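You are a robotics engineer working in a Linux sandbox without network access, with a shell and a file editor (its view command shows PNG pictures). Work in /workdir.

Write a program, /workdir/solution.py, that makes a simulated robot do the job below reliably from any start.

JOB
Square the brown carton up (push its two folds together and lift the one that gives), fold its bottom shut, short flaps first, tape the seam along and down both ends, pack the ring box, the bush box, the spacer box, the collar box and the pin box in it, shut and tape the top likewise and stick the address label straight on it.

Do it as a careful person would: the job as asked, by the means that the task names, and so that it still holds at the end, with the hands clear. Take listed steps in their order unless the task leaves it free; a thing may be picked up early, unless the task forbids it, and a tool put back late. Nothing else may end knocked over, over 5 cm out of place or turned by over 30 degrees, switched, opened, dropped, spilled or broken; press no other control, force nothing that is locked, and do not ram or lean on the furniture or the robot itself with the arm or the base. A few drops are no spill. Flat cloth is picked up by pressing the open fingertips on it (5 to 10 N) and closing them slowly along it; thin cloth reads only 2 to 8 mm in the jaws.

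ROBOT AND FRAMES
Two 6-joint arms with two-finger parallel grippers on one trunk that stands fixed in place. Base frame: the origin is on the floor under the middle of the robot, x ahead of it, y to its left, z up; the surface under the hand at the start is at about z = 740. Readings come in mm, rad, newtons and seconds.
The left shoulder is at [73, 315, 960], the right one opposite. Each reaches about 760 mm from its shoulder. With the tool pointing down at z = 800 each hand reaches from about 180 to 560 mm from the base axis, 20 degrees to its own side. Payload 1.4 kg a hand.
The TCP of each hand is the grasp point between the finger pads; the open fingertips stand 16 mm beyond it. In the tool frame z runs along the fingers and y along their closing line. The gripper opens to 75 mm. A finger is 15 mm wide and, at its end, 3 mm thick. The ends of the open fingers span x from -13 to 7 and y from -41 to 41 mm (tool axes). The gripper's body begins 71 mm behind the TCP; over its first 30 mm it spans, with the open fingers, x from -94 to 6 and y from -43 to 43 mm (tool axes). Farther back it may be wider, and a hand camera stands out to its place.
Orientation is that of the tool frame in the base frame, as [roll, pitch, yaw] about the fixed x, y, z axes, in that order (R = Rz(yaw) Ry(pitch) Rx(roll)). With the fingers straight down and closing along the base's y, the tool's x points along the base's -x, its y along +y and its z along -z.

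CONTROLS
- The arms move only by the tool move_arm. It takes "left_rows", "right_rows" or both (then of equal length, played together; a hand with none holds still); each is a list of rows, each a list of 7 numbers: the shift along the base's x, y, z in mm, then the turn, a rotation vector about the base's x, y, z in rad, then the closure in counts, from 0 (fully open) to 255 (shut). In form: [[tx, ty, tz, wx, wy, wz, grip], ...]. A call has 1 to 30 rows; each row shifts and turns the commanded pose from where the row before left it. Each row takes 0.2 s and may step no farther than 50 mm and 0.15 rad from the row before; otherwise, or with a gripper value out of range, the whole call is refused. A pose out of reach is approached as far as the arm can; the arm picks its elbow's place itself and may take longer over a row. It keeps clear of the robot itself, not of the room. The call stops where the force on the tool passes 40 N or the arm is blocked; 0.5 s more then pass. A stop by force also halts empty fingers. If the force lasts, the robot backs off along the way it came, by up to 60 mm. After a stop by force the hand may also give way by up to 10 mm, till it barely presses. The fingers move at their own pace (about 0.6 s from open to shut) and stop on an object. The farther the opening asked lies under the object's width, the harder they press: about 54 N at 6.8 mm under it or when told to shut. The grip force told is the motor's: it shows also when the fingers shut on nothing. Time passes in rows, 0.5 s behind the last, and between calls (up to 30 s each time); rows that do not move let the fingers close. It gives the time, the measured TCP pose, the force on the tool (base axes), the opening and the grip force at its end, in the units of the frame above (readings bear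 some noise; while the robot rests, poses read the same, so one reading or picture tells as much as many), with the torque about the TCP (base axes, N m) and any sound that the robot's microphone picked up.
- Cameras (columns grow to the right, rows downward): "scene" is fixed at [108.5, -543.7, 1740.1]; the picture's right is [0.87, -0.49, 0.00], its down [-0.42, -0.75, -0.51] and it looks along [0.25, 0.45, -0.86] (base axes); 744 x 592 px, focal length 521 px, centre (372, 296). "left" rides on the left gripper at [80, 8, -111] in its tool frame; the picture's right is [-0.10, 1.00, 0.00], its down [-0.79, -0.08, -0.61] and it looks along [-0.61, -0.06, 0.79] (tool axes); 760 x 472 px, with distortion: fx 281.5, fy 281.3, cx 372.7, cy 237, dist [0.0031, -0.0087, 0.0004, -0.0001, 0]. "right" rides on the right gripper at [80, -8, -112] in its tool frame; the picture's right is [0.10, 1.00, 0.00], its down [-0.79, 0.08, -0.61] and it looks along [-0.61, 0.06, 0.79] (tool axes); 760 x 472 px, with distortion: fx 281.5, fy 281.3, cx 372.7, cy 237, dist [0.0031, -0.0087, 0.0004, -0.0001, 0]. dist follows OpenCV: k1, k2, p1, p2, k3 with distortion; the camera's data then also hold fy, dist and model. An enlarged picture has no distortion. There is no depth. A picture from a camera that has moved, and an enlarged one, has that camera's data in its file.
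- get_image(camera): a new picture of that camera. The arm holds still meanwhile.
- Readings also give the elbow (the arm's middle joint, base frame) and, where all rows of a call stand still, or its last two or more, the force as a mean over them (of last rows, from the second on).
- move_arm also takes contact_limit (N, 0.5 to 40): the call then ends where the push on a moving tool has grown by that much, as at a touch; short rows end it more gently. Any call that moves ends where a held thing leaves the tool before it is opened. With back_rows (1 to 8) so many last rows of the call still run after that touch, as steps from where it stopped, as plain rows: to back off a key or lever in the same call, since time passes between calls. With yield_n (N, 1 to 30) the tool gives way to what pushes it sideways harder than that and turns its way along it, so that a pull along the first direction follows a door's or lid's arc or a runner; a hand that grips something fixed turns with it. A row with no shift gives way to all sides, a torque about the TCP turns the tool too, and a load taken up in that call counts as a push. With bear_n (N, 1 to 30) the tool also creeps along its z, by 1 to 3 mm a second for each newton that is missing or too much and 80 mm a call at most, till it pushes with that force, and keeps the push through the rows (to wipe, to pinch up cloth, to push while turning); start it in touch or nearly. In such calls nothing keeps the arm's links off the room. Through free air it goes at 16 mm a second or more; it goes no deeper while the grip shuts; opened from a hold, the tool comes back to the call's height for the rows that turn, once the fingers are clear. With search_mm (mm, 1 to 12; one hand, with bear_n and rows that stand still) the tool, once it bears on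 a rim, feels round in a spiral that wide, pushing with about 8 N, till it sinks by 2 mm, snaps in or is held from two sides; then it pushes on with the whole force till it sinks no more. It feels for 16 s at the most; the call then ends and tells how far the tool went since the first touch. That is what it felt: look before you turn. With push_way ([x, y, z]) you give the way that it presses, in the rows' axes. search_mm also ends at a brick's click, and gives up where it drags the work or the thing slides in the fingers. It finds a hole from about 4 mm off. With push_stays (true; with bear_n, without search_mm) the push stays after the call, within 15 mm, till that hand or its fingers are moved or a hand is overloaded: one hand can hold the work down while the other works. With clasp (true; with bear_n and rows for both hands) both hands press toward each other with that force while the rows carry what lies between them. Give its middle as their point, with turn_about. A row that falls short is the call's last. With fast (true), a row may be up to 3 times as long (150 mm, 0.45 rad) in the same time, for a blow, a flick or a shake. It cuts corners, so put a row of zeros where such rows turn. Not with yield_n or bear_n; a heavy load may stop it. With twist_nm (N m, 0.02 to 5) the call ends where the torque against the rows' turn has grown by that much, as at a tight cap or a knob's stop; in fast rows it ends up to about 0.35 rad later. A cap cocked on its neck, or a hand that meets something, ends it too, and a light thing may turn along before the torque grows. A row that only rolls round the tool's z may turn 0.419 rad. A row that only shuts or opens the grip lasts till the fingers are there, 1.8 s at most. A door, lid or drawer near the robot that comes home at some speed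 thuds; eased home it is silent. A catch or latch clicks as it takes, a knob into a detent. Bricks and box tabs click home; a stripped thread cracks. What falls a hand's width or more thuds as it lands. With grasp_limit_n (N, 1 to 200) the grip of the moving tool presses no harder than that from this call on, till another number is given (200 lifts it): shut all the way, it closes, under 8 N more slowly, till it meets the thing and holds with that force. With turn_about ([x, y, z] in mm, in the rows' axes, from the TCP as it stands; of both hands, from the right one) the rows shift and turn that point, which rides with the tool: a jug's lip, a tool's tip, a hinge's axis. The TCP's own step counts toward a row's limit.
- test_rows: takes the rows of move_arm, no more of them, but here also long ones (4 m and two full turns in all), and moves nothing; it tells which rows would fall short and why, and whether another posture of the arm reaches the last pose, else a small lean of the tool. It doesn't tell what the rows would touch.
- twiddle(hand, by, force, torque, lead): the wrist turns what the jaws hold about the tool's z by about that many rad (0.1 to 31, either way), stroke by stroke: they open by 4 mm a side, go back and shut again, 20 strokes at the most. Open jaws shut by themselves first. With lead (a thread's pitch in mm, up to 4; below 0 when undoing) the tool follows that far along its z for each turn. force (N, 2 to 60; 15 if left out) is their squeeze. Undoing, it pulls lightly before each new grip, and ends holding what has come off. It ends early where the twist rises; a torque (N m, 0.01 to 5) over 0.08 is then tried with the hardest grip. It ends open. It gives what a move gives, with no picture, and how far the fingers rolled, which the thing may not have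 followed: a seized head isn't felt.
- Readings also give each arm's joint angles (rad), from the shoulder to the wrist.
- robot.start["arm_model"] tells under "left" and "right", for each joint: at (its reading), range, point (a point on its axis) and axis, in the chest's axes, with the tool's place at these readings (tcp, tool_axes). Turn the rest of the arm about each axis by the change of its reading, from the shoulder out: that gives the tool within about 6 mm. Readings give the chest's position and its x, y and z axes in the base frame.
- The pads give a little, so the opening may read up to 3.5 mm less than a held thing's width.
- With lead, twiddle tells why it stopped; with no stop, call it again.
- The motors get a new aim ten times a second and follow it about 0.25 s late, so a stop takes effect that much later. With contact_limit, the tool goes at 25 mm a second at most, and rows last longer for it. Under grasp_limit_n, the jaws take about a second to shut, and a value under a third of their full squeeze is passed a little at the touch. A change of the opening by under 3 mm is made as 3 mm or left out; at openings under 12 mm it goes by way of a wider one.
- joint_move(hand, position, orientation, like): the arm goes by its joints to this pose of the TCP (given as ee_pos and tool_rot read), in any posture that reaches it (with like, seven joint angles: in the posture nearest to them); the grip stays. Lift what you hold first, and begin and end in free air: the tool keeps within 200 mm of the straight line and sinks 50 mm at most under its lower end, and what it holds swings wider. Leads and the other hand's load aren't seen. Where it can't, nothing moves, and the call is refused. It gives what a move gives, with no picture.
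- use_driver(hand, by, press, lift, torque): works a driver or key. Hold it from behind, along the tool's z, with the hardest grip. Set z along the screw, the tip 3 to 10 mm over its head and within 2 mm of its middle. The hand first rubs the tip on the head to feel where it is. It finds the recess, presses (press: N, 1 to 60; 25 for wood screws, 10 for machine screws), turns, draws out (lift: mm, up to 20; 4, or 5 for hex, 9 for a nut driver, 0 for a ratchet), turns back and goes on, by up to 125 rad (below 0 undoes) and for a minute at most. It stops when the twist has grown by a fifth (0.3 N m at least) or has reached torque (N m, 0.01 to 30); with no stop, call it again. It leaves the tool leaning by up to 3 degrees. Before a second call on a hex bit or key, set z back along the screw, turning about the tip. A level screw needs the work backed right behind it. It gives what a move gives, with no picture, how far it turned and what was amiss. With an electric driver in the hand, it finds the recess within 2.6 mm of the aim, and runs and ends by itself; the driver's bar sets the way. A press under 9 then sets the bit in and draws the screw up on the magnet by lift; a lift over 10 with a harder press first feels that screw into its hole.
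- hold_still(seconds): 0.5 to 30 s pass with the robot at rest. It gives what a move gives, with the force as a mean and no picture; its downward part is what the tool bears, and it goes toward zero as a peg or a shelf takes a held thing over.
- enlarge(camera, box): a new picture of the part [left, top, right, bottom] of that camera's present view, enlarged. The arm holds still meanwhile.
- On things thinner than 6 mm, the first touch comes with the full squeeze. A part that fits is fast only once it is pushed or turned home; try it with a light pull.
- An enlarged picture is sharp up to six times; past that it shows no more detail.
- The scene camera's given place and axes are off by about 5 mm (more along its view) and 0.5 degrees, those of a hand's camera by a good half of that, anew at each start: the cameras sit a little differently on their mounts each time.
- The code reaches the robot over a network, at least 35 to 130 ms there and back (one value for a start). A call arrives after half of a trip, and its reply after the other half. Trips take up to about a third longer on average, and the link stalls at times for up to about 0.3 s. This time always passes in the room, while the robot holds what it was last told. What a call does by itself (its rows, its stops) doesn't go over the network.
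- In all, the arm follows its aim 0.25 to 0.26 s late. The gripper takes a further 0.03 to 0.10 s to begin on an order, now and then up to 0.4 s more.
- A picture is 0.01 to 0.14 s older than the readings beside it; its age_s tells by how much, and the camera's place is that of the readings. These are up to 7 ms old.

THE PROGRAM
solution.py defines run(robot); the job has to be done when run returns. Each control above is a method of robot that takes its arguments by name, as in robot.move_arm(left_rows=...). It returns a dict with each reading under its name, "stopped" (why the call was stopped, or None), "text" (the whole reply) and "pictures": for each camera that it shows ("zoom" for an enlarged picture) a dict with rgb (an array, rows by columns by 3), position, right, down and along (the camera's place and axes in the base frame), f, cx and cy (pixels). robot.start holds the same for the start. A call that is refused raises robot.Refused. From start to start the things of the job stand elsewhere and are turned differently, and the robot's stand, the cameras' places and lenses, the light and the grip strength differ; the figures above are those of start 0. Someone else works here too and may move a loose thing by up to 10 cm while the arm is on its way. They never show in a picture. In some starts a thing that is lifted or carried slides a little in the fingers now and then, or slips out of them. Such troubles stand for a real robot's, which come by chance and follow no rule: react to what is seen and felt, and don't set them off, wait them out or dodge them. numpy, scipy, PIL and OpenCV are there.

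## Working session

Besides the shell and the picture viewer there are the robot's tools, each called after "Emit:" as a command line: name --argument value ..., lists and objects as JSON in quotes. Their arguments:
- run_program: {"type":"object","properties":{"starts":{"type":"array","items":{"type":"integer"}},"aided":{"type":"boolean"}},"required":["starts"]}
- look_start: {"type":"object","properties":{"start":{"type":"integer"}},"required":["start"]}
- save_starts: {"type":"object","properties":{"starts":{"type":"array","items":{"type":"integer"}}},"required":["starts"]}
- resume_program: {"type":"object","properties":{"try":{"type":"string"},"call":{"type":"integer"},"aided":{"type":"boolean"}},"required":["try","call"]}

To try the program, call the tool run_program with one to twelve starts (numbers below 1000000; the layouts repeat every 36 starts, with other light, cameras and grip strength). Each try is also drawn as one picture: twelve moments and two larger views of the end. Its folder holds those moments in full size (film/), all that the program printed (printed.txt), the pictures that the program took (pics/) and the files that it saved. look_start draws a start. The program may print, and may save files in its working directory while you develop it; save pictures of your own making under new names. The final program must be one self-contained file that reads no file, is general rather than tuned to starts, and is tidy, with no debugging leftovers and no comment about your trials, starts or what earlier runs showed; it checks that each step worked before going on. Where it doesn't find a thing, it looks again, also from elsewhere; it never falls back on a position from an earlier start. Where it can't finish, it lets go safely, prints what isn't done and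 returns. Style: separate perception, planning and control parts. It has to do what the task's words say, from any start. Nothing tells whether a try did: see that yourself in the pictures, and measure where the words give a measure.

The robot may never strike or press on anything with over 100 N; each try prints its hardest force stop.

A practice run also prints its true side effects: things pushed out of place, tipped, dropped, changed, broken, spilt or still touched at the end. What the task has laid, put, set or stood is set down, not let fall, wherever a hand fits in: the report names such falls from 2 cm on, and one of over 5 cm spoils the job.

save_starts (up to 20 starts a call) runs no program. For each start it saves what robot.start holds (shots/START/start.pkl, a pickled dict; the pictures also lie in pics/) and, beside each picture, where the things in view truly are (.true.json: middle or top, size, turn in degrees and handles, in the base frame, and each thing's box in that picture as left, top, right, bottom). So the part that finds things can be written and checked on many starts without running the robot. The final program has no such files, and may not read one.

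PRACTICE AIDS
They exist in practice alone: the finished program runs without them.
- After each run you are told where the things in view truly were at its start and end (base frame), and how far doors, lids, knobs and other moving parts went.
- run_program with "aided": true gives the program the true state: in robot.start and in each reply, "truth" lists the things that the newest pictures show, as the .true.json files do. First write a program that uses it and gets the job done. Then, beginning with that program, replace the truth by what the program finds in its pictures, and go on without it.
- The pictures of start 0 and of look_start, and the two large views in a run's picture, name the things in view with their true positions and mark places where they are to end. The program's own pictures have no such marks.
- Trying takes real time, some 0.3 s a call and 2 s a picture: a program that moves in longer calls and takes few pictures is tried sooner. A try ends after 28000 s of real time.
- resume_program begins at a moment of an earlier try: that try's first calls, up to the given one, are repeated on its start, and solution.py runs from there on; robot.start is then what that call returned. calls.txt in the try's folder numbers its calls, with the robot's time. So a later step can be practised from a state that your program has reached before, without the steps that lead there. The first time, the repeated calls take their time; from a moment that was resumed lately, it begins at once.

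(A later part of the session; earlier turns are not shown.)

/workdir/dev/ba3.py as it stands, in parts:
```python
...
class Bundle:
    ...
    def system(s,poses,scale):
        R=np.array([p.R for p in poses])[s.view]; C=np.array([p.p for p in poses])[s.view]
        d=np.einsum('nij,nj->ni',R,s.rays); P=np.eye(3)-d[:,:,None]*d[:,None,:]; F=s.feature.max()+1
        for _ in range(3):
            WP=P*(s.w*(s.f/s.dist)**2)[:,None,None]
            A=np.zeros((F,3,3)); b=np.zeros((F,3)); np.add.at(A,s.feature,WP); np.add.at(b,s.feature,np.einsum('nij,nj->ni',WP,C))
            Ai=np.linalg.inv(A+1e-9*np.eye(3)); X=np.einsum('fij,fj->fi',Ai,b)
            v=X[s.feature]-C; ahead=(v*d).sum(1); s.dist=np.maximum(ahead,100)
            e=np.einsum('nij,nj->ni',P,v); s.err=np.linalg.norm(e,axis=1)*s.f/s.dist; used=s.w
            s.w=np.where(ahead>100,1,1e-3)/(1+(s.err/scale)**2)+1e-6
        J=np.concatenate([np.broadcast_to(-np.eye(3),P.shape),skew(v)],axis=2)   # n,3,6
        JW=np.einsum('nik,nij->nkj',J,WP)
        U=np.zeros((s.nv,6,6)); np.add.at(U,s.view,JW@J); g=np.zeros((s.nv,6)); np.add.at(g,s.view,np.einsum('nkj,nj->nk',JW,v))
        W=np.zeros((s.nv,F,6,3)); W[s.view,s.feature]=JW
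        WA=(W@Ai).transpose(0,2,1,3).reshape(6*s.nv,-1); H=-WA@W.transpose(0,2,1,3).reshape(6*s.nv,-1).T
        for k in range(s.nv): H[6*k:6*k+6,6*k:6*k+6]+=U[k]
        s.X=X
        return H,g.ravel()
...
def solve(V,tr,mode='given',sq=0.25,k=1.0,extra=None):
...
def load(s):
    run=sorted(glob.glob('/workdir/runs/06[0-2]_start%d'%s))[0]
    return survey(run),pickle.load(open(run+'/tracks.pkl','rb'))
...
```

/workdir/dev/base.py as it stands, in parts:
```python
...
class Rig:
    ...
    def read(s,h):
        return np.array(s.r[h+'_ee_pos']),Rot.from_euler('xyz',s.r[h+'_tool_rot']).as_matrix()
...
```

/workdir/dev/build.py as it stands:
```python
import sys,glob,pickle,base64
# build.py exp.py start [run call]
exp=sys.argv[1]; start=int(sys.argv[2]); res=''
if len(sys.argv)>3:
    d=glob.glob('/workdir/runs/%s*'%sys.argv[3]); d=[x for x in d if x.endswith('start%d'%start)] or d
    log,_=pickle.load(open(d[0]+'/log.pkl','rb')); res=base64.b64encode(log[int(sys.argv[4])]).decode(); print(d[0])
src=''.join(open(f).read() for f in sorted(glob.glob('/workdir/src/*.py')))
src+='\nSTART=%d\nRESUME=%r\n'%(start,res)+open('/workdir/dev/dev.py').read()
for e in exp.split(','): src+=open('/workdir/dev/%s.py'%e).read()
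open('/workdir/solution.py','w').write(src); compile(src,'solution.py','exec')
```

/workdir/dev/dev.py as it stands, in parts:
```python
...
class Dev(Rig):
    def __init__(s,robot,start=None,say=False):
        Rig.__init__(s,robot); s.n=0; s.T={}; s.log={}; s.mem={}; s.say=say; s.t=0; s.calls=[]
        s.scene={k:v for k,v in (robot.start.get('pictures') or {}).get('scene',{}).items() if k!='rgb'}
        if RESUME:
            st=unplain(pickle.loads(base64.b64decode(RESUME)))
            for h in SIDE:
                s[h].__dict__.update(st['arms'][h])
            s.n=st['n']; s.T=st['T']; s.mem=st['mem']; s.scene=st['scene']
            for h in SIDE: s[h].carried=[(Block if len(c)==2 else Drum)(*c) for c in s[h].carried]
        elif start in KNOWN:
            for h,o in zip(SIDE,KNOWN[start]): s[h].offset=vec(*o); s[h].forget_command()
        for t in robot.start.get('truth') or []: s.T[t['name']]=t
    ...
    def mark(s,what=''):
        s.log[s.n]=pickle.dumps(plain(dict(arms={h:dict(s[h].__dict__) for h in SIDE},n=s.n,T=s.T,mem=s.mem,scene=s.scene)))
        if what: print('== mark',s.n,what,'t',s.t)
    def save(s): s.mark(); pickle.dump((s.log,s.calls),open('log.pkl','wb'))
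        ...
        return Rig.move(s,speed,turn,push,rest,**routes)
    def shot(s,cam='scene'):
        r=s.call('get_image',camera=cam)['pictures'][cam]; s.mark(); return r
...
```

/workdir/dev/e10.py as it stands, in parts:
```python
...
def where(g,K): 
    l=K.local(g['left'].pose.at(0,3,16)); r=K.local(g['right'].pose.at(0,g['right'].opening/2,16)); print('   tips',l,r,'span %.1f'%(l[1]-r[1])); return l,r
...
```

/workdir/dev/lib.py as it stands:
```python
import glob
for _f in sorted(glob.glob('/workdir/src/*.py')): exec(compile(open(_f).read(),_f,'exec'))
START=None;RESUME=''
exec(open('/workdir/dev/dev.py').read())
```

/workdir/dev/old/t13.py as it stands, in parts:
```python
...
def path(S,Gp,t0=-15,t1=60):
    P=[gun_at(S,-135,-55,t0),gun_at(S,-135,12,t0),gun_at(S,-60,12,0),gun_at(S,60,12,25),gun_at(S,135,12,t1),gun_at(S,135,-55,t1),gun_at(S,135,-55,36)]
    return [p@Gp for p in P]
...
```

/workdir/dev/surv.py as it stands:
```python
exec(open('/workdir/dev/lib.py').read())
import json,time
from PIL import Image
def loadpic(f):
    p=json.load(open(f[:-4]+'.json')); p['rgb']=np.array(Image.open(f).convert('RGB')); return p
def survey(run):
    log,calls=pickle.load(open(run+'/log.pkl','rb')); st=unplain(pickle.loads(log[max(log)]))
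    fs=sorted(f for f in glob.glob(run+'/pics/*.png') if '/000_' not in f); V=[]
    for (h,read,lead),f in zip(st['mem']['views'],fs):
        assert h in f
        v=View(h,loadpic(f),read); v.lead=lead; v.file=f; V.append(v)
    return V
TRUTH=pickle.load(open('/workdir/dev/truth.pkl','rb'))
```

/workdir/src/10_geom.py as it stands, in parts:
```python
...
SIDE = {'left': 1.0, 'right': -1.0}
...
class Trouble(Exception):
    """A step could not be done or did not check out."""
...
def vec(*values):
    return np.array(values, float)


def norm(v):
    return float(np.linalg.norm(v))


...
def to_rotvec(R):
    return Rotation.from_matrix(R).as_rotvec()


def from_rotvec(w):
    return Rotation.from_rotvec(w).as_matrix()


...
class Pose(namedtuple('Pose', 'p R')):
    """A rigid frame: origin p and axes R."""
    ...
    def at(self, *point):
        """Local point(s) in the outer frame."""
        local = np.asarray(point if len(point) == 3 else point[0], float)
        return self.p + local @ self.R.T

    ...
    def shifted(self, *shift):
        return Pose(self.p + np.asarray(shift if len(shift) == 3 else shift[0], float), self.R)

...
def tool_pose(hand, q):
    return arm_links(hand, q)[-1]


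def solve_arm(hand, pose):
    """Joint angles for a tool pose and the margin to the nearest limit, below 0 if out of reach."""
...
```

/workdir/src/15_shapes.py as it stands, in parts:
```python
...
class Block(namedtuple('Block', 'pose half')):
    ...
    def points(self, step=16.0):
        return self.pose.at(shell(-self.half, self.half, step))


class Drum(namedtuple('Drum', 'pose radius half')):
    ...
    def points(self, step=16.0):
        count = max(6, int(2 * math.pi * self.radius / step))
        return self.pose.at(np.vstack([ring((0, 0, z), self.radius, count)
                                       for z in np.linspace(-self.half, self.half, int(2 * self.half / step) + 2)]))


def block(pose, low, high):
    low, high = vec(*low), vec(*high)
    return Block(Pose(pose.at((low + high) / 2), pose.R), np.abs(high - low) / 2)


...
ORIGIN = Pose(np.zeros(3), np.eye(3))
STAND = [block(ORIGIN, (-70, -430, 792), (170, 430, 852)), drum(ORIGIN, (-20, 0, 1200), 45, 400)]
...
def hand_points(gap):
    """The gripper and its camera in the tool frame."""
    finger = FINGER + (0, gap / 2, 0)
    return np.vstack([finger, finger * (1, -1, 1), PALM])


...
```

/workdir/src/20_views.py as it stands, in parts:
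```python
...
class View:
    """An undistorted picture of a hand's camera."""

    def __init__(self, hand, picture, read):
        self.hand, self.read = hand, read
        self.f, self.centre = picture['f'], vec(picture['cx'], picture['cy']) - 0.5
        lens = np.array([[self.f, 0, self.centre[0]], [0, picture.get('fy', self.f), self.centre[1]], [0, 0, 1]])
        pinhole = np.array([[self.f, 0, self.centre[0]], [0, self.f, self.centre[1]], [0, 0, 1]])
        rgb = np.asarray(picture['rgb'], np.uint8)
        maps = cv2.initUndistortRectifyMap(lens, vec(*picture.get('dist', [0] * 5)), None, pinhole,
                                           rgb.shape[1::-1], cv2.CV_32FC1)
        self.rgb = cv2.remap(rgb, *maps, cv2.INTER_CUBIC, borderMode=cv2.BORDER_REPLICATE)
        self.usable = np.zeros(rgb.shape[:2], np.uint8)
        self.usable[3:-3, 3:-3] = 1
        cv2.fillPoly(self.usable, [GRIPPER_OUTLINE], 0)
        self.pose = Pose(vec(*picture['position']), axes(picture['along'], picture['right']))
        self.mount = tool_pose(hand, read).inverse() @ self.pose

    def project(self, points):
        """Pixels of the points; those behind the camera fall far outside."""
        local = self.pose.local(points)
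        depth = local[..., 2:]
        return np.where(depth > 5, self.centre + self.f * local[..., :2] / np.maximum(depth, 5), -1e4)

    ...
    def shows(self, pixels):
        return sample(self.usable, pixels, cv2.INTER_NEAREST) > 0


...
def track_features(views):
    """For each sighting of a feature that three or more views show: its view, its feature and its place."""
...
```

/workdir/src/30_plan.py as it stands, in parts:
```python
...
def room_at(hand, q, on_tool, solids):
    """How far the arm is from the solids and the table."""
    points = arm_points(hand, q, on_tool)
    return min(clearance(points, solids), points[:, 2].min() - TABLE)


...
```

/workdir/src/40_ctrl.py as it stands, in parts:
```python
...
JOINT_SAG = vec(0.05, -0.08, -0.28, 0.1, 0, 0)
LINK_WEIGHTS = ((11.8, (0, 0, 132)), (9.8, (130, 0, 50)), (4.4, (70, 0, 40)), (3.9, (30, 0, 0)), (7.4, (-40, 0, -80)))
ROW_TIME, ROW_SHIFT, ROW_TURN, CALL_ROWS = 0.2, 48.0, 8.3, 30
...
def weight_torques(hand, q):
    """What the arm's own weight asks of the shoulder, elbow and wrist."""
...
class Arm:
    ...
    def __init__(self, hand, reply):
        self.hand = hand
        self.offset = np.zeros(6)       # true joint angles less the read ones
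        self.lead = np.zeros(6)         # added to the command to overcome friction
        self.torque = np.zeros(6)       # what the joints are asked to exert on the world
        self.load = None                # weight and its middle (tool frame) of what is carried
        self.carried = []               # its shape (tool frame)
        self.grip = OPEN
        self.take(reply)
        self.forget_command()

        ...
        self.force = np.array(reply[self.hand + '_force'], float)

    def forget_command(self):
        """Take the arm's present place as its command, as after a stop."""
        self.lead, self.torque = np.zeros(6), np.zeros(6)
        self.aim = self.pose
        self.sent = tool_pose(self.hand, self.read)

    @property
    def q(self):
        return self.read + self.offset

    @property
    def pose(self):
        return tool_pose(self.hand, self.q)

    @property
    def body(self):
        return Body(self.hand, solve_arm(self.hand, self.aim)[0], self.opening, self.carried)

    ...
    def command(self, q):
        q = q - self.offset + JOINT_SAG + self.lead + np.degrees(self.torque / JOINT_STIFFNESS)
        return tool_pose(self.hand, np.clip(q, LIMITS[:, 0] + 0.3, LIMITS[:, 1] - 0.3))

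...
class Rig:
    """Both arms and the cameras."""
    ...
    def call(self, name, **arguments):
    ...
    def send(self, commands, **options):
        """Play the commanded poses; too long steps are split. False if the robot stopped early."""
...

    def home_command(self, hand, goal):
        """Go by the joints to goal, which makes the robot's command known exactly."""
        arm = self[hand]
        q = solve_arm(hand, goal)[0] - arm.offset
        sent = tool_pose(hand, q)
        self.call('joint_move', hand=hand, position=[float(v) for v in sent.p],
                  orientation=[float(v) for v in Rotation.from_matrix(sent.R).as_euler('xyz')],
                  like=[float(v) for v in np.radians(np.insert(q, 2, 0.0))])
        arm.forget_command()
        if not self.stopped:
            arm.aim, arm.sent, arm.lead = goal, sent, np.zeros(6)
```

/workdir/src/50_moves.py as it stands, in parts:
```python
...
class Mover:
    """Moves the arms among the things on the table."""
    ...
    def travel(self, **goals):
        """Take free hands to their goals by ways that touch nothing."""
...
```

```bash
cd /workdir/dev/old; grep -n "def long_tip" -A8 p1.py; grep -n "def grasp\|def pick_gun" -A7 p1.py; cat e37.py e38.py e39.py; cd ..; cat > t8.py <<'EOF'
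exec(open('/workdir/dev/surv.py').read())
print(TRUTH.keys())
for n in TRUTH:
    print(n,len(TRUTH[n]),next(iter(TRUTH[n].values())))
EOF
python3 t8.py | cut -c1-330; cat lay.py | head -40
```

```text
52:def long_tip(h,S,k,a,r=68,out=0,y=16):
53-    # k=-1 near flap, +1 far flap
54-    s=SIDE[h]; n=4.5+out+(np.interp(a,[0,40],[11,0]) if k>0 else 2)
55-    p=(k*(85-r*sin(a)+n*cos(a)),s*y,4+r*cos(a)+n*sin(a))
56-    lean=np.interp(a,[0,90],[25,0]) if k<0 else np.interp(a,[0,40],[12,0])*-1
57-    z=rot_y(k*lean)@vec(0,-s*sin(50),-cos(50))
58-    return S@placed(p,axes(z,(0,s,0)),(3,0,16))
59-def fold_longs(g,S,ks,top=92):
60-    both=lambda a,**k:{h:long_tip(h,S,ks[h],a,**k) for h in SIDE}
3:def pick_gun(g,G,Gp):
4-    P=G@Gp; g.jaws(right=50); g.swing(right=P.shifted(0,0,110)); g.move(80,right=P.shifted(0,0,25)); g.settle('right'); g.move(50,right=P); g.settle('right'); g.jaws(3,right=0); hold_gun(g,Gp)
5-    g.move(80,right=P.shifted(0,0,110))
6-def put_gun(g,G,Gp):
7-    P=G@Gp; g.swing(right=P.shifted(0,0,110)); g.move(70,right=P.shifted(0,0,-1)); hold_gun(g,None); g.move(right=P); g.jaws(3,right=50); g.move(right=P.shifted(0,0,130))
8-def body(g):
9-    # centre of the walls from the truth of opposite walls
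10-    T=g.T; a,b=vec(*T['brown carton']['centre']),vec(*T['brown carton back wall']['centre']); return (a+b)/2
@guarded
def run(g):
    g.say=False
    inspect_left(g,g.mem['S'],grasp(45,1))
@guarded
def run(g):
    g.say=False
    S=g.mem['S']; Gp=grasp(45,1)
    def go(v,F,*pts,rest=1):
        g.move(v,push={**gpush(Gp,S,-F,0),'left':lambda p:wrench(p,S.R@vec(F*.5,0,-12),TIP)},rest=rest,left=back(S,-2),right=[gun_at(S,*p)@Gp for p in pts]); r=roller(g,S,Gp)
        print(g.n,F,pts[-1],r,S.local(g['left'].pose.at(TIP)))
        return 'rip' in g.text or 'snap' in g.text or g.stopped
    go(30,0,(146,-14,88))
    go(30,0,(136,-14,88))
    go(30,7,(135,-14,88))
    go(25,7,(135,-52,88)); g.mark('stuck')
    inspect_left(g,S,Gp)
    g.move(left=g['left'].aim.shifted(0,60,40))
    put_gun(g,flat_pose(330,-330,-70,769),Gp); g.see(S.p); g.mark('gun down')
@guarded
def run(g):
    g.say=False
    g.see(vec(480,-50,850)); C=centre(g); print(C.p,C.yaw)
    carry(g,tumble(C,flat_pose(420,0,0,828),137,87),-35,0); g.mark('lying')
    for k,t in g.T.items():
        if 'carton' in k: print({a:b for a,b in t.items() if a!='box'})
    carry(g,tumble(flat_pose(420,0,0,828),flat_pose(400,20,0,794),87,54),-30,0); g.mark('upright')
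    for k,t in g.T.items():
        if 'carton' in k or 'box' in k: print({a:b for a,b in t.items() if a!='box'})
dict_keys(['brown carton', 'ring box', 'bush box', 'spacer box', 'collar box', 'pin box', 'address label', 'red tape gun', 'delivery note pad', 'twine spool', 'label feeder'])
brown carton 36 {'name': 'brown carton', 'centre': [436.0, 46.0, 742.0], 'size': [240.0, 101.0, 4.0], 'yaw': -91.0, 'tilt': 0, 'foot_top_z': [740.0, 743.0], 'box': [0, 258, 147, 306]}
ring box 36 {'name': 'ring box', 'centre': [445.0, 283.0, 760.0], 'size': [54.0, 72.0, 40.0], 'yaw': -51.0, 'tilt': 0, 'foot_top_z': [740.0, 780.0], 'box': [154, 256, 228, 313]}
bush box 36 {'name': 'bush box', 'centre': [304.0, 273.0, 757.0], 'size': [48.0, 70.0, 34.0], 'yaw': 76.0, 'tilt': 0, 'foot_top_z': [740.0, 774.0], 'box': [87, 174, 166, 239]}
spacer box 36 {'name': 'spacer box', 'centre': [423.0, 403.0, 755.0], 'size': [46.0, 66.0, 30.0], 'yaw': -173.0, 'tilt': 0, 'foot_top_z': [740.0, 770.0], 'box': [232, 246, 265, 271]}
collar box 36 {'name': 'collar box', 'centre': [344.0, 436.0, 756.0], 'size': [50.0, 64.0, 32.0], 'yaw': -77.0, 'tilt': 0, 'foot_top_z': [740.0, 772.0], 'box': [230, 184, 291, 247]}
pin box 36 {'name': 'pin box', 'centre': [389.0, -514.0, 754.0], 'size': [40.0, 70.0, 28.0], 'yaw': -132.0, 'tilt': 0, 'foot_top_z': [740.0, 768.0]}
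address label 36 {'name': 'address label', 'centre': [550.0, 335.0, 815.0], 'size': [76.0, 114.0, 0.0], 'yaw': -90.0, 'tilt': 0, 'foot_top_z': [814.0, 816.0]}
red tape gun 10 {'name': 'red tape gun', 'centre': [451.0, -323.0, 769.0], 'size': [307.0, 125.0, 58.0], 'yaw': -11.0, 'tilt': 0, 'foot_top_z': [740.0, 798.0], 'handles': [[356.0, -321.0, 769.0]]}
delivery note pad 8 {'name': 'delivery note pad', 'centre': [480.0, 520.0, 746.0], 'size': [105.0, 148.0, 12.0], 'yaw': -93.0, 'tilt': 0, 'foot_top_z': [740.0, 752.0], 'box': [306, 236, 386, 315]}
twine spool 7 {'name': 'twine spool', 'centre': [560.0, -520.0, 785.0], 'size': [84.0, 84.0, 90.0], 'yaw': -90.0, 'tilt': 0, 'foot_top_z': [740.0, 830.0]}
label feeder 4 {'name': 'label feeder', 'centre': [485.0, 369.0, 777.0], 'size': [120.0, 118.0, 75.0], 'yaw': -98.0, 'tilt': 0, 'foot_top_z': [740.0, 815.0], 'box': [338, 226, 434, 316]}
exec(open('/workdir/dev/lib.py').read())
import json
def layout(s):
    T={}
    for c in ('scene','left','right'):
        t=json.load(open(f'/workdir/shots/{s}/pics/000_{c}.true.json'))
        for x in (t if isinstance(t,list) else t['things']): T[x['name']]=x
    return T
if __name__=='__main__':
  tiles=[]
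  for s in range(36):
    T=layout(s); im=np.full((330,620,3),255,np.uint8)
    px=lambda P: np.int32(np.c_[(620-P[:,1])*0.48,(790-P[:,0])*0.48])
    def rect(c,yaw,l,w,col,off=(0,0)):
        K=flat_pose(c[0],c[1],yaw); P=K.at(np.array([[a*l/2+off[0],b*w/2+off[1],0] for a,b in((1,1),(1,-1),(-1,-1),(-1,1))])); cv2.polylines(im,[px(P)],True,col,2)
    for k,t in T.items():
        if k=='brown carton': rect(t['centre'],t['yaw']+90,272,410,(30,90,150),(0,-85)); rect(t['centre'],t['yaw']+90,101,240,(30,90,150))
        elif 'box' in k: rect(t['centre'],t['yaw'],t['size'][0],t['size'][1],dict(ring=(255,0,0),bush=(0,200,230),spacer=(0,160,0),collar=(130,130,130),pin=(0,0,255))[k.split()[0]])
        elif 'label' in k: rect(t['centre'],t['yaw'],120,140,(0,0,0))
        elif 'gun' in k:
            rect(t['centre'],t['yaw'],125,20,(0,0,200),(-90,-17.5)); K=flat_pose(*t['centre'][:2],t['yaw'])
            cv2.circle(im,tuple(px(K.at(38,8.5,0)[None])[0].tolist()),26,(0,120,255),2); cv2.circle(im,tuple(px(K.at(142,-50,0)[None])[0].tolist()),6,(0,0,0),2)
        elif 'spool' in k or 'pad' in k: rect(t['centre'],t['yaw'],t['size'][0],t['size'][1],(200,200,200))
    dx=T['twine spool']['centre'][0]-560 if 'twine spool' in T else T['delivery note pad']['centre'][0]-480 if 'delivery note pad' in T else None
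    dy=T['twine spool']['centre'][1]+520 if 'twine spool' in T else T['delivery note pad']['centre'][1]-520 if 'delivery note pad' in T else None
    if dx is not None:
        cv2.polylines(im,[px(np.array([[210+dx,700],[210+dx,-700]]))],False,(90,90,90),1); cv2.polylines(im,[px(np.array([[650+dx,200+dy],[650+dx,-200+dy]]))],False,(90,90,90),3)
    for y in(300,-300): cv2.circle(im,tuple(px(np.array([[120,y]]))[0].tolist()),6,(0,0,0),-1)
    cv2.putText(im,f'{s} {dx} {dy}',(5,20),0,0.7,(0,0,0),2); im[-1]=0; im[:,-1]=0; tiles.append(im)
  for k in range(2):
    cv2.imwrite(f'/workdir/view/lay{k}.png',np.vstack([np.hstack(tiles[18*k+3*i:18*k+3*i+3]) for i in range(6)]))
```

```bash
cd /workdir; python3 dev/lay.py; python3 -c "
from PIL import Image
a=Image.open('view/lay0.png');b=Image.open('view/lay1.png');W=Image.new('RGB',(a.width*2,a.height));W.paste(a,(0,0));W.paste(b,(a.width,0));W.resize((1960,1043),Image.LANCZOS).save('view/m.png')"
```

```text
(no output)
```

View /workdir/view/m.png

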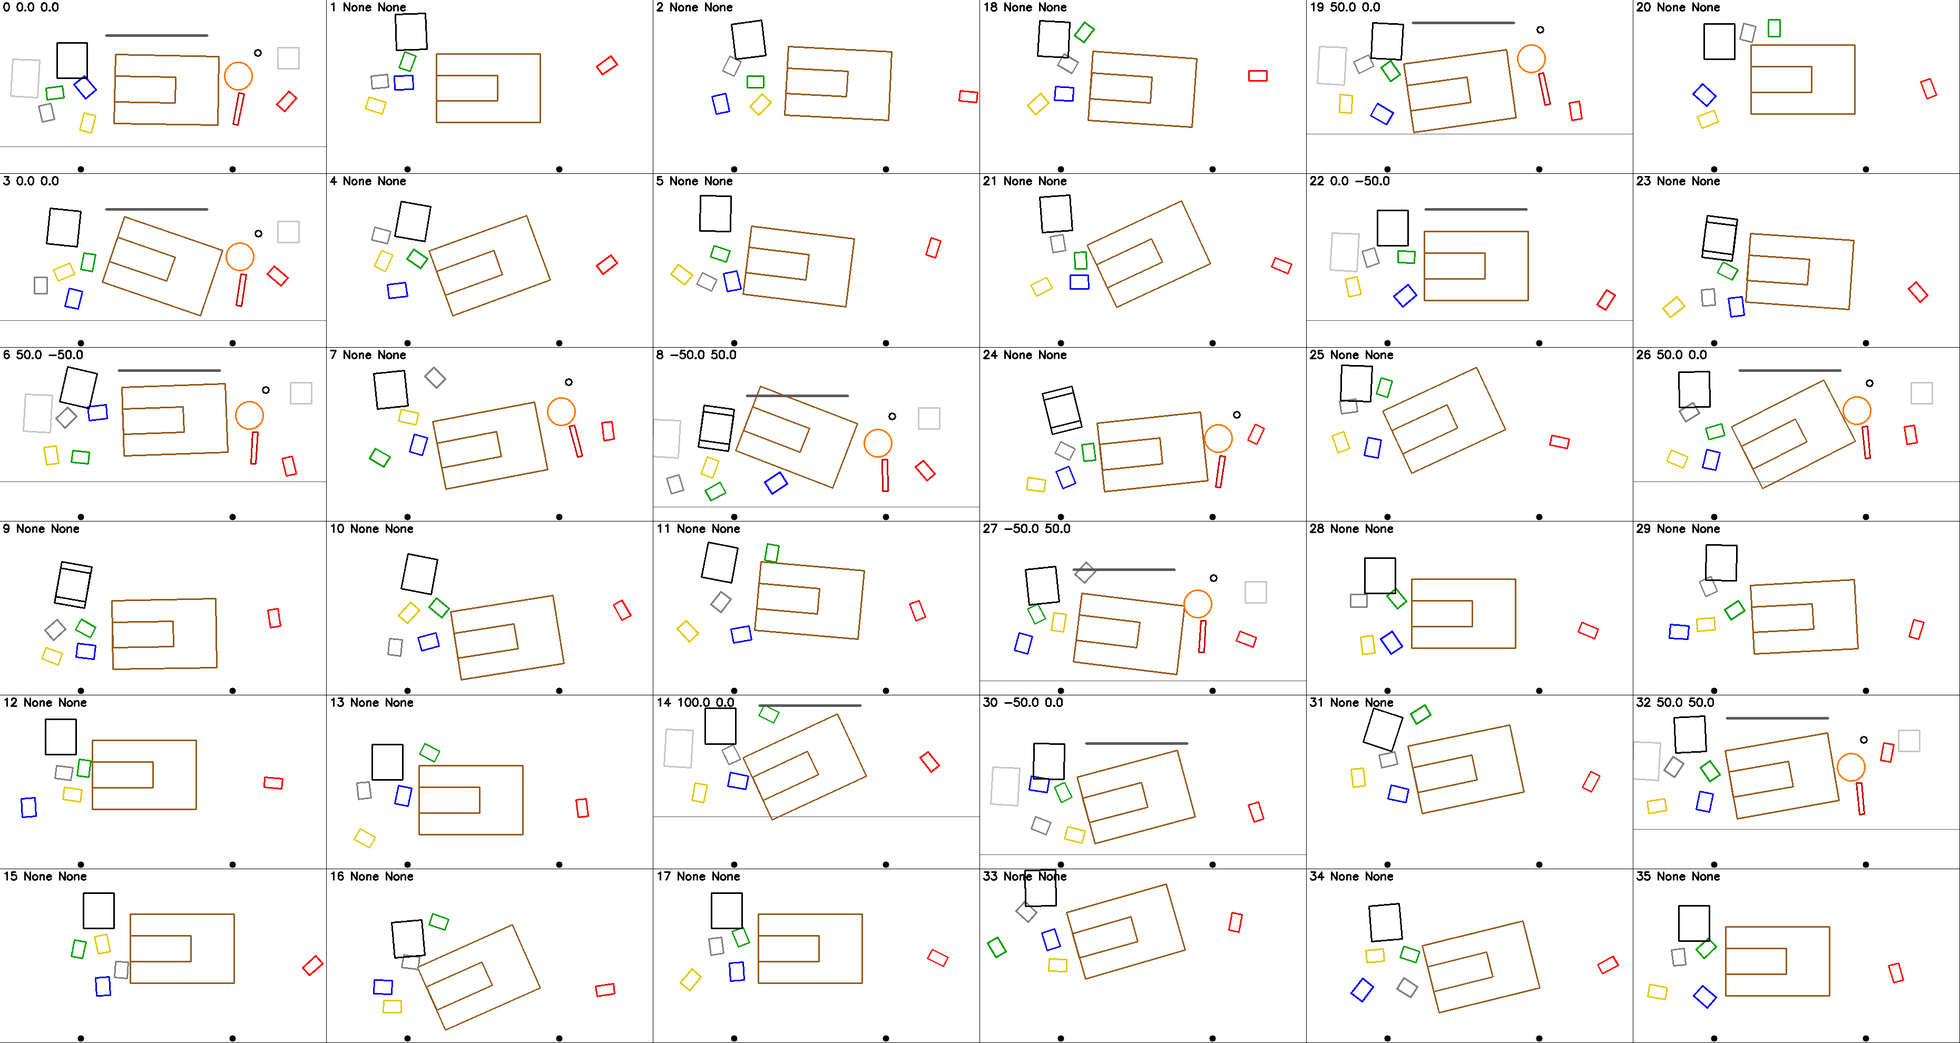

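```bash
cd /workdir; cat >> src/20_views.py <<'EOF'


class Bundle:
    """Features seen from several views, as a measure of how well the views' poses fit together."""

    def __init__(self, views):
        self.views = views
        self.view, self.feature, places = track_features(views)
        rays = np.column_stack([places, np.ones(len(places))])
        self.rays = rays / np.linalg.norm(rays, axis=1, keepdims=True)
        self.trust, self.depth = np.ones(len(rays)), np.full(len(rays), 500.0)
        self.points = self.errors = None

    def summed(self, index, values):
        total = np.zeros((index.max() + 1,) + values.shape[1:])
        np.add.at(total, index, values)
        return total

    def equations(self, tolerance):
        """Normal equations for a shift and turn of each view, with the features' points eliminated."""
        count, focal = len(self.views), self.views[0].f
        eyes = np.array([view.pose.p for view in self.views])[self.view]
        ways = np.einsum('nij,nj->ni', np.array([view.pose.R for view in self.views])[self.view], self.rays)
        across = np.eye(3) - ways[:, :, None] * ways[:, None, :]
        for _ in range(3):
            weight = across * (self.trust * (focal / self.depth / tolerance) ** 2)[:, None, None]
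            spread = np.linalg.inv(self.summed(self.feature, weight) + 1e-9 * np.eye(3))
            self.points = (spread @ self.summed(self.feature, weight @ eyes[..., None]))[..., 0]
            sight = self.points[self.feature] - eyes
            ahead = (sight * ways).sum(axis=1)
            self.depth = np.maximum(ahead, 100)
            self.errors = np.linalg.norm(sight - ways * ahead[:, None], axis=1) * focal / self.depth
            self.trust = np.where(ahead > 100, 1, 1e-3) / (1 + (self.errors / tolerance) ** 2) + 1e-6
        motion = np.concatenate([np.broadcast_to(-np.eye(3), across.shape), np.cross(np.eye(3), sight[:, None])], axis=2)
        weighted = motion.transpose(0, 2, 1) @ weight
        coupling = np.zeros((count, len(spread), 6, 3))
        coupling[self.view, self.feature] = weighted
        left, right = (part.transpose(0, 2, 1, 3).reshape(6 * count, -1) for part in (coupling @ spread, coupling))
        normal, slope = -left @ right.T, np.zeros(6 * count)
        for i in range(count):
            own, rows = self.view == i, slice(6 * i, 6 * i + 6)
            normal[rows, rows] += (weighted[own] @ motion[own]).sum(axis=0)
            slope[rows] = (weighted[own] @ sight[own][..., None]).sum(axis=0)[:, 0]
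        return normal, slope

    def sure_points(self):
        return self.points[np.bincount(self.feature, self.errors < 1.0) >= 3]


FAULT_SIZES = vec(1.2, 0.6, 0.7, 2, 2, 2.2, 2.2, 2.2, 2.2, 0.2, 0.2, 0.2)     # joints, camera's shift and turn
PLAY_SIZES = vec(0.06, 0.06, 0.06, 0.12, 0.12, 0.12)


def camera_pose(view, fault, play=0.0):
    """Where a view was taken from, given the faults of its arm's joints and of its camera's mount."""
    mount = Pose(view.mount.p + fault[6:9], from_rotvec(np.radians(fault[9:])) @ view.mount.R)
    return tool_pose(view.hand, view.read + view.bend + fault[:6] + play) @ mount


def calibrate(views):
    """Each hand's faults such that the views agree, and the features' points. The views are put right."""
    bundle, hands = Bundle(views), list(SIDE)
    sizes = np.concatenate([FAULT_SIZES] * 2 + [PLAY_SIZES] * len(views))
    values = np.zeros(len(sizes))
    for tolerance in (20, 10, 5, 3, 2, 1, 1, 0.7, 0.7, 0.7, 0.7):
        effect = np.zeros((6 * len(views), len(values)))
        for i, view in enumerate(views):
            own, play = 12 * hands.index(view.hand) + np.arange(12), 24 + 6 * i + np.arange(6)
            view.pose = camera_pose(view, values[own], values[play])
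            moved = [camera_pose(view, values[own] + step, values[play]) for step in 1e-3 * np.eye(12)]
            rates = 1e3 * np.array([np.r_[pose.p - view.pose.p, to_rotvec(pose.R @ view.pose.R.T)] for pose in moved]).T
            effect[6 * i:6 * i + 6, own], effect[6 * i:6 * i + 6, play] = rates, rates[:, :6]
        normal, slope = bundle.equations(tolerance)
        values -= np.linalg.solve(effect.T @ normal @ effect + np.diag(sizes ** -2), effect.T @ slope + values / sizes ** 2)
    if len(bundle.sure_points()) < 100:
        raise Trouble('the pictures do not fit together')
    return {hand: values[12 * i:12 * i + 12] for i, hand in enumerate(hands)}, bundle.sure_points()
EOF
python3 - <<'EOF'
p='/workdir/src/20_views.py'; s=open(p).read()
s=s.replace("""    def __init__(self, hand, picture, read):
        self.hand, self.read = hand, read
""","""    def __init__(self, hand, picture, read, bend):
        self.hand, self.read, self.bend = hand, read, bend      # joint readings, and the joints' known give
""")
open(p,'w').write(s)
p='/workdir/dev/surv.py'; s=open(p).read()
s=s.replace("View(h,loadpic(f),read)","View(h,loadpic(f),read,-0.1*np.clip(lead/0.3,-1,1)+weight_torques(h,read)*vec(0,-.05,-.04,-.17,0,0))")
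s+='''
def calibrated(s,runs='06[0-9]'):
    run=sorted(glob.glob('/workdir/runs/%s_start%d'%(runs,s)))[-1]; V=survey(run); f=run+'/cal.pkl'
    if not os.path.exists(f):
        faults,pts=calibrate(V); pickle.dump((faults,pts,[tuple(v.pose) for v in V]),open(f,'wb'))
    faults,pts,P=pickle.load(open(f,'rb'))
    for v,p in zip(V,P): v.pose=Pose(*p)
    return V,faults,pts
'''
open(p,'w').write(s)
EOF
cat > dev/t9.py <<'EOF'
exec(open('/workdir/dev/surv.py').read())
np.set_printoptions(precision=2)
for s in map(int,sys.argv[1:]):
    V,faults,pts=calibrated(s); print(s,len(pts),faults['left'][:6],faults['right'][:6],flush=True)
EOF
export OMP_NUM_THREADS=1; python3 dev/t9.py 0 1 2 3 4 5 & python3 dev/t9.py 6 7 8 9 10 11; wait
```

```text
0 582 [ 0.86  0.35 -0.31  1.02  3.39 -2.26] [ 0.69  0.31 -0.35  0.3  -0.15 -2.91]
6 643 [ 0.21  0.49 -0.12 -0.25 -0.52 -1.67] [-0.18  0.51 -0.08 -0.31 -0.13 -3.11]
1 631 [ 0.17 -0.12  0.27  1.72 -1.82 -1.15] [ 0.16 -0.37  0.19  3.16  0.97 -0.13]
7 588 [-1.49 -0.1   0.47  1.02 -1.38  0.49] [ 0.9  -0.74  0.69 -2.09 -1.45 -2.13]
2 650 [ 0.36 -0.11  0.11 -1.17 -5.4  -2.18] [-1.84 -0.35  0.78  2.89  1.83  4.38]
8 570 [ 0.31  0.44  0.19 -1.07  0.86  3.85] [ 1.12  0.32  0.31 -1.52  3.29  2.98]
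3 605 [-1.6   0.25  0.4   0.12 -0.16  1.82] [ 1.68 -0.26  0.62 -3.98 -0.09 -0.73]
9 506 [-1.06  0.35 -0.14  0.57 -0.68  1.29] [ 0.71  0.1   0.24 -2.04 -1.27 -1.2 ]
4 536 [0.78 0.16 0.05 1.09 1.12 0.15] [ 0.34 -0.13  0.03  1.69  1.12 -1.76]
10 594 [ 0.56 -0.29  0.31  0.88 -0.41 -0.79] [-0.01 -0.23  0.38  2.03  1.22 -0.41]
5 553 [-1.39 -0.32  0.65  4.91 -0.69 -0.76] [ 1.56 -0.2  -0.1   1.77  0.03  2.03]
11 634 [-2.28 -0.23  0.48  3.99 -0.52 -1.27] [ 2.27 -0.75  0.42 -2.7  -1.35  2.13]
```

```bash
cd /workdir; cat > dev/t10.py <<'EOF'
exec(open('/workdir/dev/surv.py').read())
V=survey('/workdir/runs/060_start0')[:2]
S=[(35,7,84,76,86,-18),(30,-14,129,9,114,-64),(21,-10,103,49,81,-11),(10,5,135,-35,75,100),(4,23,70,78,58,-77),(2,11,72,75,91,2),(2,-2,100,80,90,-2),
(-8,33,59,71,83,-58),(-20,2,130,-15,55,-100),(-29,11,76,73,85,-14),(-38,3,96,78,90,-20),(-39,-16,125,27,43,41),(-46,6,100,70,45,-64)]
G=np.array([(x,y,760) for x in range(190,760,30) for y in range(-620,621,30)],float)
def info(q):
    out=np.zeros((len(G),3,3))
    for v in V:
        v.pose=tool_pose(v.hand,vec(*q))@v.mount; ok=v.shows(v.project(G)); d=G-v.pose.p; r=np.linalg.norm(d,axis=1); d/=r[:,None]
        out+=(ok*(-d[:,2]>0.35)*(400/np.maximum(r,300))**2)[:,None,None]*(np.eye(3)-d[:,:,None]*d[:,None,:])
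    return out
I=sum(info(q) for q in S)
cost=lambda I: np.sqrt(np.trace(np.linalg.inv(I+0.02*np.eye(3)),axis1=1,axis2=2))
solids=STAND+[block(ORIGIN,(170,-900,700),(1000,900,880)),block(ORIGIN,(630,-700,700),(1000,700,1030))]
r=np.random.default_rng(0); C=[]
while len(C)<2500:
    q=np.round(r.uniform([-70,-20,50,0,45,-105],[35,35,130,80,135,105])); T=tool_pose('left',q)
    if T.p[1]<620 and T.p[1]>90 and room_at('left',q,hand_points(75),solids)>30: C.append((q,info(q)))
for k in range(3):
    print(np.percentile(cost(I),[50,90,99]))
    q,J=min(C,key=lambda c:(cost(I+c[1])**2).mean()); I=I+J; print(q,tool_pose('left',q).p)
print(np.percentile(cost(I),[50,90,99]))
EOF
python3 dev/t10.py
```

```text
[1.3 2.9 7.2]
[-45.  20.  68.  74.  75. -97.] [ 367.6  606.4 1044.4]
[1.3 1.9 3.3]
[ -7.  18.  82.  74. 122.  98.] [435.2 397.6 991.4]
[1.2 1.7 2.3]
[ -37.   19.   93.   51.   64. -101.] [427.5 534.3 944.1]
[1.1 1.6 2.1]
```

```bash
cd /workdir; python3 - <<'EOF'
p='/workdir/src/40_ctrl.py'; s=open(p).read()
s=s.replace("""LINK_WEIGHTS =""","""JOINT_FLEX = vec(0.05, 0.05, 0.05, 0.18, 0.18, 0.18)      # degrees for each N m that the readings do not show
BACKLASH = 0.1
LINK_WEIGHTS =""",1)
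s=s.replace("""        self.offset = np.zeros(6)       # true joint angles less the read ones
""","""        self.fault = np.zeros(12)       # true less read: joint angles, the camera's place and its turn
""")
s=s.replace("""    @property
    def q(self):
        return self.read + self.offset
""","""    def bend(self, q):
        return -JOINT_FLEX * (weight_torques(self.hand, q) + self.torque) - BACKLASH * np.clip(self.lead / 0.3, -1, 1)

    @property
    def q(self):
        return self.read + self.fault[:6] + self.bend(self.read)
""")
s=s.replace("q = q - self.offset + JOINT_SAG","q = q - self.fault[:6] - self.bend(q) + JOINT_SAG")
s=s.replace("q = solve_arm(hand, goal)[0] - arm.offset","q = solve_arm(hand, goal)[0] - arm.fault[:6]")
s=s.replace("""    def home_command(self""","""    def look(self, *hands):
        \"\"\"The views of the hands' cameras once the arms have come to rest.\"\"\"
        self.send({hand: [self[hand].sent] for hand in hands})
        views = []
        for hand in hands:
            arm = self[hand]
            view = View(hand, self.call('get_image', camera=hand)['pictures'][hand], arm.read, arm.bend(arm.read))
            view.pose = camera_pose(view, arm.fault)
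            views.append(view)
        return views

    def home_command(self""")
open(p,'w').write(s)
p='/workdir/dev/dev.py'; s=open(p).read()
s=s.replace("s[h].offset=vec(*o)","s[h].fault=np.r_[o,np.zeros(6)]")
s=s.replace("""    def shot(s,""","""    def look(s,*hands):
        n=s.n; V=Rig.look(s,*hands)
        for v in V: s.mem.setdefault('views',[]).append((v.hand,v.read,s[v.hand].lead.copy()))
        s.mark(); return V
    def shot(s,""")
open(p,'w').write(s)
EOF
cat > dev/e11.py <<'EOF'
SURVEY=[(35,7,84,76,86,-18),(30,-14,129,9,114,-64),(21,-10,103,49,81,-11),(10,5,135,-35,75,100),(-7,18,82,74,122,98),(2,11,72,75,91,2),(2,-2,100,80,90,-2),(4,23,70,78,58,-77),
(-8,33,59,71,83,-58),(-20,2,130,-15,55,-100),(-45,20,68,74,75,-97),(-46,6,100,70,45,-64),(-29,11,76,73,85,-14),(-38,3,96,78,90,-20),(-39,-16,125,27,43,41)]
class Unknown:
    def solids(s,*a): return STAND+[block(ORIGIN,(170,-900,700),(1000,900,880)),block(ORIGIN,(630,-700,700),(1000,700,1030))]
@guarded
def run(g):
    M=Mover(g,Unknown())
    for h in SIDE: g.home_command(h,g[h].pose.shifted(0,0,15))
    for a,b in zip(SURVEY,SURVEY[::-1]):
        M.travel(left=tool_pose('left',vec(*a)),right=tool_pose('right',vec(*b))); g.look(*SIDE)
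EOF
python3 dev/build.py e11 -1
```

```text
(no output)
```

Emit:
run_program --starts '[12,13,14,15,16,17,18,19,20,21,22,23]'

```text
start 12: the program ran to its end; ended at 77 s after 62 calls; force stops 0; side effects: none; picture: runs/061_start12/film.png
truly, at the start (base frame, mm): brown carton middle [475.0, 135.0, 742.0], turned -90.0 degrees; ring box middle [346.0, 506.0, 760.0], turned 94.0 degrees; brown carton inside top [430.0, 135.0, 828.0], turned -90.0 degrees; bush box middle [397.0, 334.0, 757.0], turned 172.0 degrees; spacer box middle [502.0, 288.0, 755.0], turned -98.0 degrees; collar box middle [483.0, 367.0, 756.0], turned -8.0 degrees; pin box middle [443.0, -461.0, 754.0], turned -5.0 degrees; address label middle [625.0, 380.0, 815.0], turned -90.0 degrees; brown carton back bottom flap middle [381.0, -35.0, 752.0], turned to 0.0 degrees (shut 90.0, open 0.0); brown carton right bottom flap middle [385.0, -70.0, 745.0], turned to -0.0 degrees (shut 90.0, open 0.0); brown carton front bottom flap middle [381.0, 135.0, 742.0], turned to 0.0 degrees (shut 90.0, open 0.0); brown carton back wall middle [475.0, -35.0, 752.0], turned to 178.0 degrees (shut 90.0, open 0.0); brown carton right wall middle [475.0, -70.0, 745.0], turned to 2.0 degrees (shut 90.0, open 0.0); brown carton left bottom flap middle [385.0, 170.0, 749.0], turned to 0.0 degrees (shut 90.0, open 0.0); brown carton left wall middle [475.0, 170.0, 749.0], turned to 2.0 degrees (shut 90.0, open 0.0); brown carton back top flap middle [569.0, -35.0, 752.0], turned to 0.0 degrees (shut 90.0, open 0.0)
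truly, at the end (base frame, mm): ring box middle [346.0, 506.0, 760.0], turned 94.0 degrees; brown carton inside top [430.0, 135.0, 828.0], turned -90.0 degrees; bush box middle [397.0, 334.0, 757.0], turned 172.0 degrees; spacer box middle [502.0, 288.0, 755.0], turned -98.0 degrees; collar box middle [483.0, 367.0, 756.0], turned -8.0 degrees; pin box middle [443.0, -461.0, 754.0], turned -5.0 degrees; address label middle [625.0, 380.0, 815.0], turned -90.0 degrees; brown carton right bottom flap middle [385.0, -70.0, 745.0], turned to -0.0 degrees (shut 90.0, open 0.0); brown carton back bottom flap middle [381.0, -35.0, 752.0], turned to 0.0 degrees (shut 90.0, open 0.0); brown carton right wall middle [475.0, -70.0, 745.0], turned to 2.0 degrees (shut 90.0, open 0.0); brown carton back wall middle [475.0, -35.0, 752.0], turned to 178.0 degrees (shut 90.0, open 0.0); brown carton left bottom flap middle [385.0, 170.0, 749.0], turned to 0.0 degrees (shut 90.0, open 0.0); red tape gun middle [499.0, -273.0, 769.0], turned 5.0 degrees; brown carton left wall middle [475.0, 170.0, 749.0], turned to 2.0 degrees (shut 90.0, open 0.0); brown carton right top flap middle [565.0, -70.0, 745.0], turned to -0.0 degrees (shut 90.0, open 0.0); brown carton back top flap middle [569.0, -35.0, 752.0], turned to 0.0 degrees (shut 90.0, open 0.0)
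truly, parts that move: brown carton back bottom flap turns from 90 (shut) to 0 (open) degrees: 0 at the start, 0 to 0 on the way, 0 at the end; brown carton right bottom flap turns from 90 (shut) to 0 (open) degrees: -0 at the start, -0 to -0 on the way, -0 at the end; brown carton front bottom flap turns from 90 (shut) to 0 (open) degrees: 0 at the start, 0 to 0 on the way, 0 at the end; brown carton back wall turns from 90 (shut) to 0 (open) degrees: 178 at the start, 178 to 178 on the way, 178 at the end; brown carton right wall turns from 90 (shut) to 0 (open) degrees: 2 at the start, 2 to 2 on the way, 2 at the end; brown carton left bottom flap turns from 90 (shut) to 0 (open) degrees: 0 at the start, 0 to 0 on the way, 0 at the end; brown carton left wall turns from 90 (shut) to 0 (open) degrees: 2 at the start, 2 to 2 on the way, 2 at the end; brown carton back top flap turns from 90 (shut) to 0 (open) degrees: 0 at the start, 0 to 0 on the way, 0 at the end

start 13: the program ran to its end; ended at 80 s after 62 calls; force stops 0; side effects: none; picture: runs/061_start13/film.png
truly, at the start (base frame, mm): brown carton middle [375.0, 135.0, 742.0], turned -90.0 degrees; ring box middle [392.0, 317.0, 760.0], turned 78.0 degrees; brown carton inside top [330.0, 135.0, 828.0], turned -90.0 degrees; bush box middle [224.0, 469.0, 757.0], turned -28.0 degrees; spacer box middle [563.0, 213.0, 755.0], turned -28.0 degrees; collar box middle [413.0, 473.0, 756.0], turned -84.0 degrees; pin box middle [344.0, -390.0, 754.0], turned 96.0 degrees; address label middle [525.0, 380.0, 815.0], turned -90.0 degrees; brown carton back bottom flap middle [281.0, -35.0, 752.0], turned to 0.0 degrees (shut 90.0, open 0.0); brown carton back wall middle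 [375.0, -35.0, 752.0], turned to 178.0 degrees (shut 90.0, open 0.0); brown carton front bottom flap middle [281.0, 135.0, 742.0], turned to 0.0 degrees (shut 90.0, open 0.0); brown carton left bottom flap middle [285.0, 170.0, 749.0], turned to 0.0 degrees (shut 90.0, open 0.0); brown carton back top flap middle [469.0, -35.0, 752.0], turned to 0.0 degrees (shut 90.0, open 0.0); brown carton left wall middle [375.0, 170.0, 749.0], turned to 2.0 degrees (shut 90.0, open 0.0); brown carton front top flap middle [469.0, 135.0, 742.0], turned to 0.0 degrees (shut 90.0, open 0.0); brown carton left top flap middle [465.0, 170.0, 749.0], turned to 0.0 degrees (shut 90.0, open 0.0)
truly, at the end (base frame, mm): ring box middle [392.0, 317.0, 760.0], turned 78.0 degrees; brown carton inside top [330.0, 135.0, 828.0], turned -90.0 degrees; bush box middle [224.0, 469.0, 757.0], turned -28.0 degrees; spacer box middle [563.0, 213.0, 755.0], turned -28.0 degrees; collar box middle [413.0, 473.0, 756.0], turned -84.0 degrees; pin box middle [344.0, -390.0, 754.0], turned 96.0 degrees; address label middle [525.0, 380.0, 815.0], turned -90.0 degrees; brown carton right bottom flap middle [285.0, -70.0, 745.0], turned to -0.0 degrees (shut 90.0, open 0.0); brown carton back bottom flap middle [281.0, -35.0, 752.0], turned to 0.0 degrees (shut 90.0, open 0.0); brown carton right wall middle [375.0, -70.0, 745.0], turned to 2.0 degrees (shut 90.0, open 0.0); brown carton back wall middle [375.0, -35.0, 752.0], turned to 178.0 degrees (shut 90.0, open 0.0); red tape gun middle [399.0, -273.0, 769.0], turned 5.0 degrees; label feeder middle [551.0, 380.0, 777.0], turned -90.0 degrees; brown carton right top flap middle [465.0, -70.0, 745.0], turned to -0.0 degrees (shut 90.0, open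 0.0); brown carton back top flap middle [469.0, -35.0, 752.0], turned to 0.0 degrees (shut 90.0, open 0.0); brown carton left wall middle [375.0, 170.0, 749.0], turned to 2.0 degrees (shut 90.0, open 0.0)
truly, parts that move: brown carton back bottom flap turns from 90 (shut) to 0 (open) degrees: 0 at the start, 0 to 0 on the way, 0 at the end; brown carton back wall turns from 90 (shut) to 0 (open) degrees: 178 at the start, 178 to 178 on the way, 178 at the end; brown carton front bottom flap turns from 90 (shut) to 0 (open) degrees: 0 at the start, 0 to 0 on the way, 0 at the end; brown carton left bottom flap turns from 90 (shut) to 0 (open) degrees: 0 at the start, 0 to 0 on the way, 0 at the end; brown carton back top flap turns from 90 (shut) to 0 (open) degrees: 0 at the start, 0 to 0 on the way, 0 at the end; brown carton left wall turns from 90 (shut) to 0 (open) degrees: 2 at the start, 2 to 2 on the way, 2 at the end; brown carton front top flap turns from 90 (shut) to 0 (open) degrees: 0 at the start, 0 to 0 on the way, 0 at the end; brown carton left top flap turns from 90 (shut) to 0 (open) degrees: 0 at the start, 0 to 0 on the way, 0 at the end

start 14: the program ran to its end; ended at 83 s after 62 calls; force stops 0; side effects: none; picture: runs/061_start14/film.png
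truly, at the start (base frame, mm): brown carton middle [471.0, 98.0, 742.0], turned -65.0 degrees; ring box middle [451.0, 285.0, 760.0], turned -11.0 degrees; brown carton inside top [430.0, 79.0, 828.0], turned -65.0 degrees; bush box middle [405.0, 437.0, 757.0], turned -101.0 degrees; spacer box middle [716.0, 162.0, 755.0], turned 153.0 degrees; collar box middle [555.0, 312.0, 756.0], turned 116.0 degrees; pin box middle [527.0, -473.0, 754.0], turned 128.0 degrees; address label middle [668.0, 354.0, 815.0], turned -90.0 degrees; brown carton front bottom flap middle [386.0, 58.0, 742.0], turned to 0.0 degrees (shut 90.0, open 0.0); brown carton left bottom flap middle [374.0, 92.0, 749.0], turned to 0.0 degrees (shut 90.0, open 0.0); brown carton back bottom flap middle [458.0, -96.0, 752.0], turned to 0.0 degrees (shut 90.0, open 0.0); brown carton right bottom flap middle [476.0, -126.0, 745.0], turned to -0.0 degrees (shut 90.0, open 0.0); brown carton left wall middle [456.0, 130.0, 749.0], turned to 2.0 degrees (shut 90.0, open 0.0); brown carton back wall middle [543.0, -56.0, 752.0], turned to 178.0 degrees (shut 90.0, open 0.0); brown carton right wall middle [557.0, -88.0, 745.0], turned to 2.0 degrees (shut 90.0, open 0.0); delivery note pad middle [580.0, 520.0, 746.0], turned -93.0 degrees
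truly, at the end (base frame, mm): ring box middle [451.0, 285.0, 760.0], turned -11.0 degrees; brown carton inside top [430.0, 79.0, 828.0], turned -65.0 degrees; bush box middle [405.0, 437.0, 757.0], turned -101.0 degrees; spacer box middle [716.0, 162.0, 755.0], turned 153.0 degrees; collar box middle [555.0, 312.0, 756.0], turned 116.0 degrees; pin box middle [527.0, -473.0, 754.0], turned 128.0 degrees; address label middle [668.0, 354.0, 815.0], turned -90.0 degrees; brown carton back bottom flap middle [458.0, -96.0, 752.0], turned to 0.0 degrees (shut 90.0, open 0.0); brown carton right bottom flap middle [476.0, -126.0, 745.0], turned to -0.0 degrees (shut 90.0, open 0.0); brown carton front bottom flap middle [386.0, 58.0, 742.0], turned to 0.0 degrees (shut 90.0, open 0.0); brown carton left bottom flap middle [374.0, 92.0, 749.0], turned to 0.0 degrees (shut 90.0, open 0.0); brown carton back wall middle [543.0, -56.0, 752.0], turned to 178.0 degrees (shut 90.0, open 0.0); brown carton right wall middle [557.0, -88.0, 745.0], turned to 2.0 degrees (shut 90.0, open 0.0); delivery note pad middle [580.0, 520.0, 746.0], turned -93.0 degrees; brown carton left wall middle [456.0, 130.0, 749.0], turned to 2.0 degrees (shut 90.0, open 0.0); brown carton left top flap middle [537.0, 168.0, 749.0], turned to 0.0 degrees (shut 90.0, open 0.0)
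truly, parts that move: brown carton front bottom flap turns from 90 (shut) to 0 (open) degrees: 0 at the start, 0 to 0 on the way, 0 at the end; brown carton left bottom flap turns from 90 (shut) to 0 (open) degrees: 0 at the start, 0 to 0 on the way, 0 at the end; brown carton back bottom flap turns from 90 (shut) to 0 (open) degrees: 0 at the start, 0 to 0 on the way, 0 at the end; brown carton right bottom flap turns from 90 (shut) to 0 (open) degrees: -0 at the start, -0 to -0 on the way, -0 at the end; brown carton left wall turns from 90 (shut) to 0 (open) degrees: 2 at the start, 2 to 2 on the way, 2 at the end; brown carton back wall turns from 90 (shut) to 0 (open) degrees: 178 at the start, 178 to 178 on the way, 178 at the end; brown carton right wall turns from 90 (shut) to 0 (open) degrees: 2 at the start, 2 to 2 on the way, 2 at the end; brown carton left top flap turns from 90 (shut) to 0 (open) degrees: 0 at the start, 0 to 0 on the way, 0 at the end

start 15: the program ran to its end; ended at 0 s after 1 calls; force stops 0; side effects: none; picture: runs/061_start15/film.png
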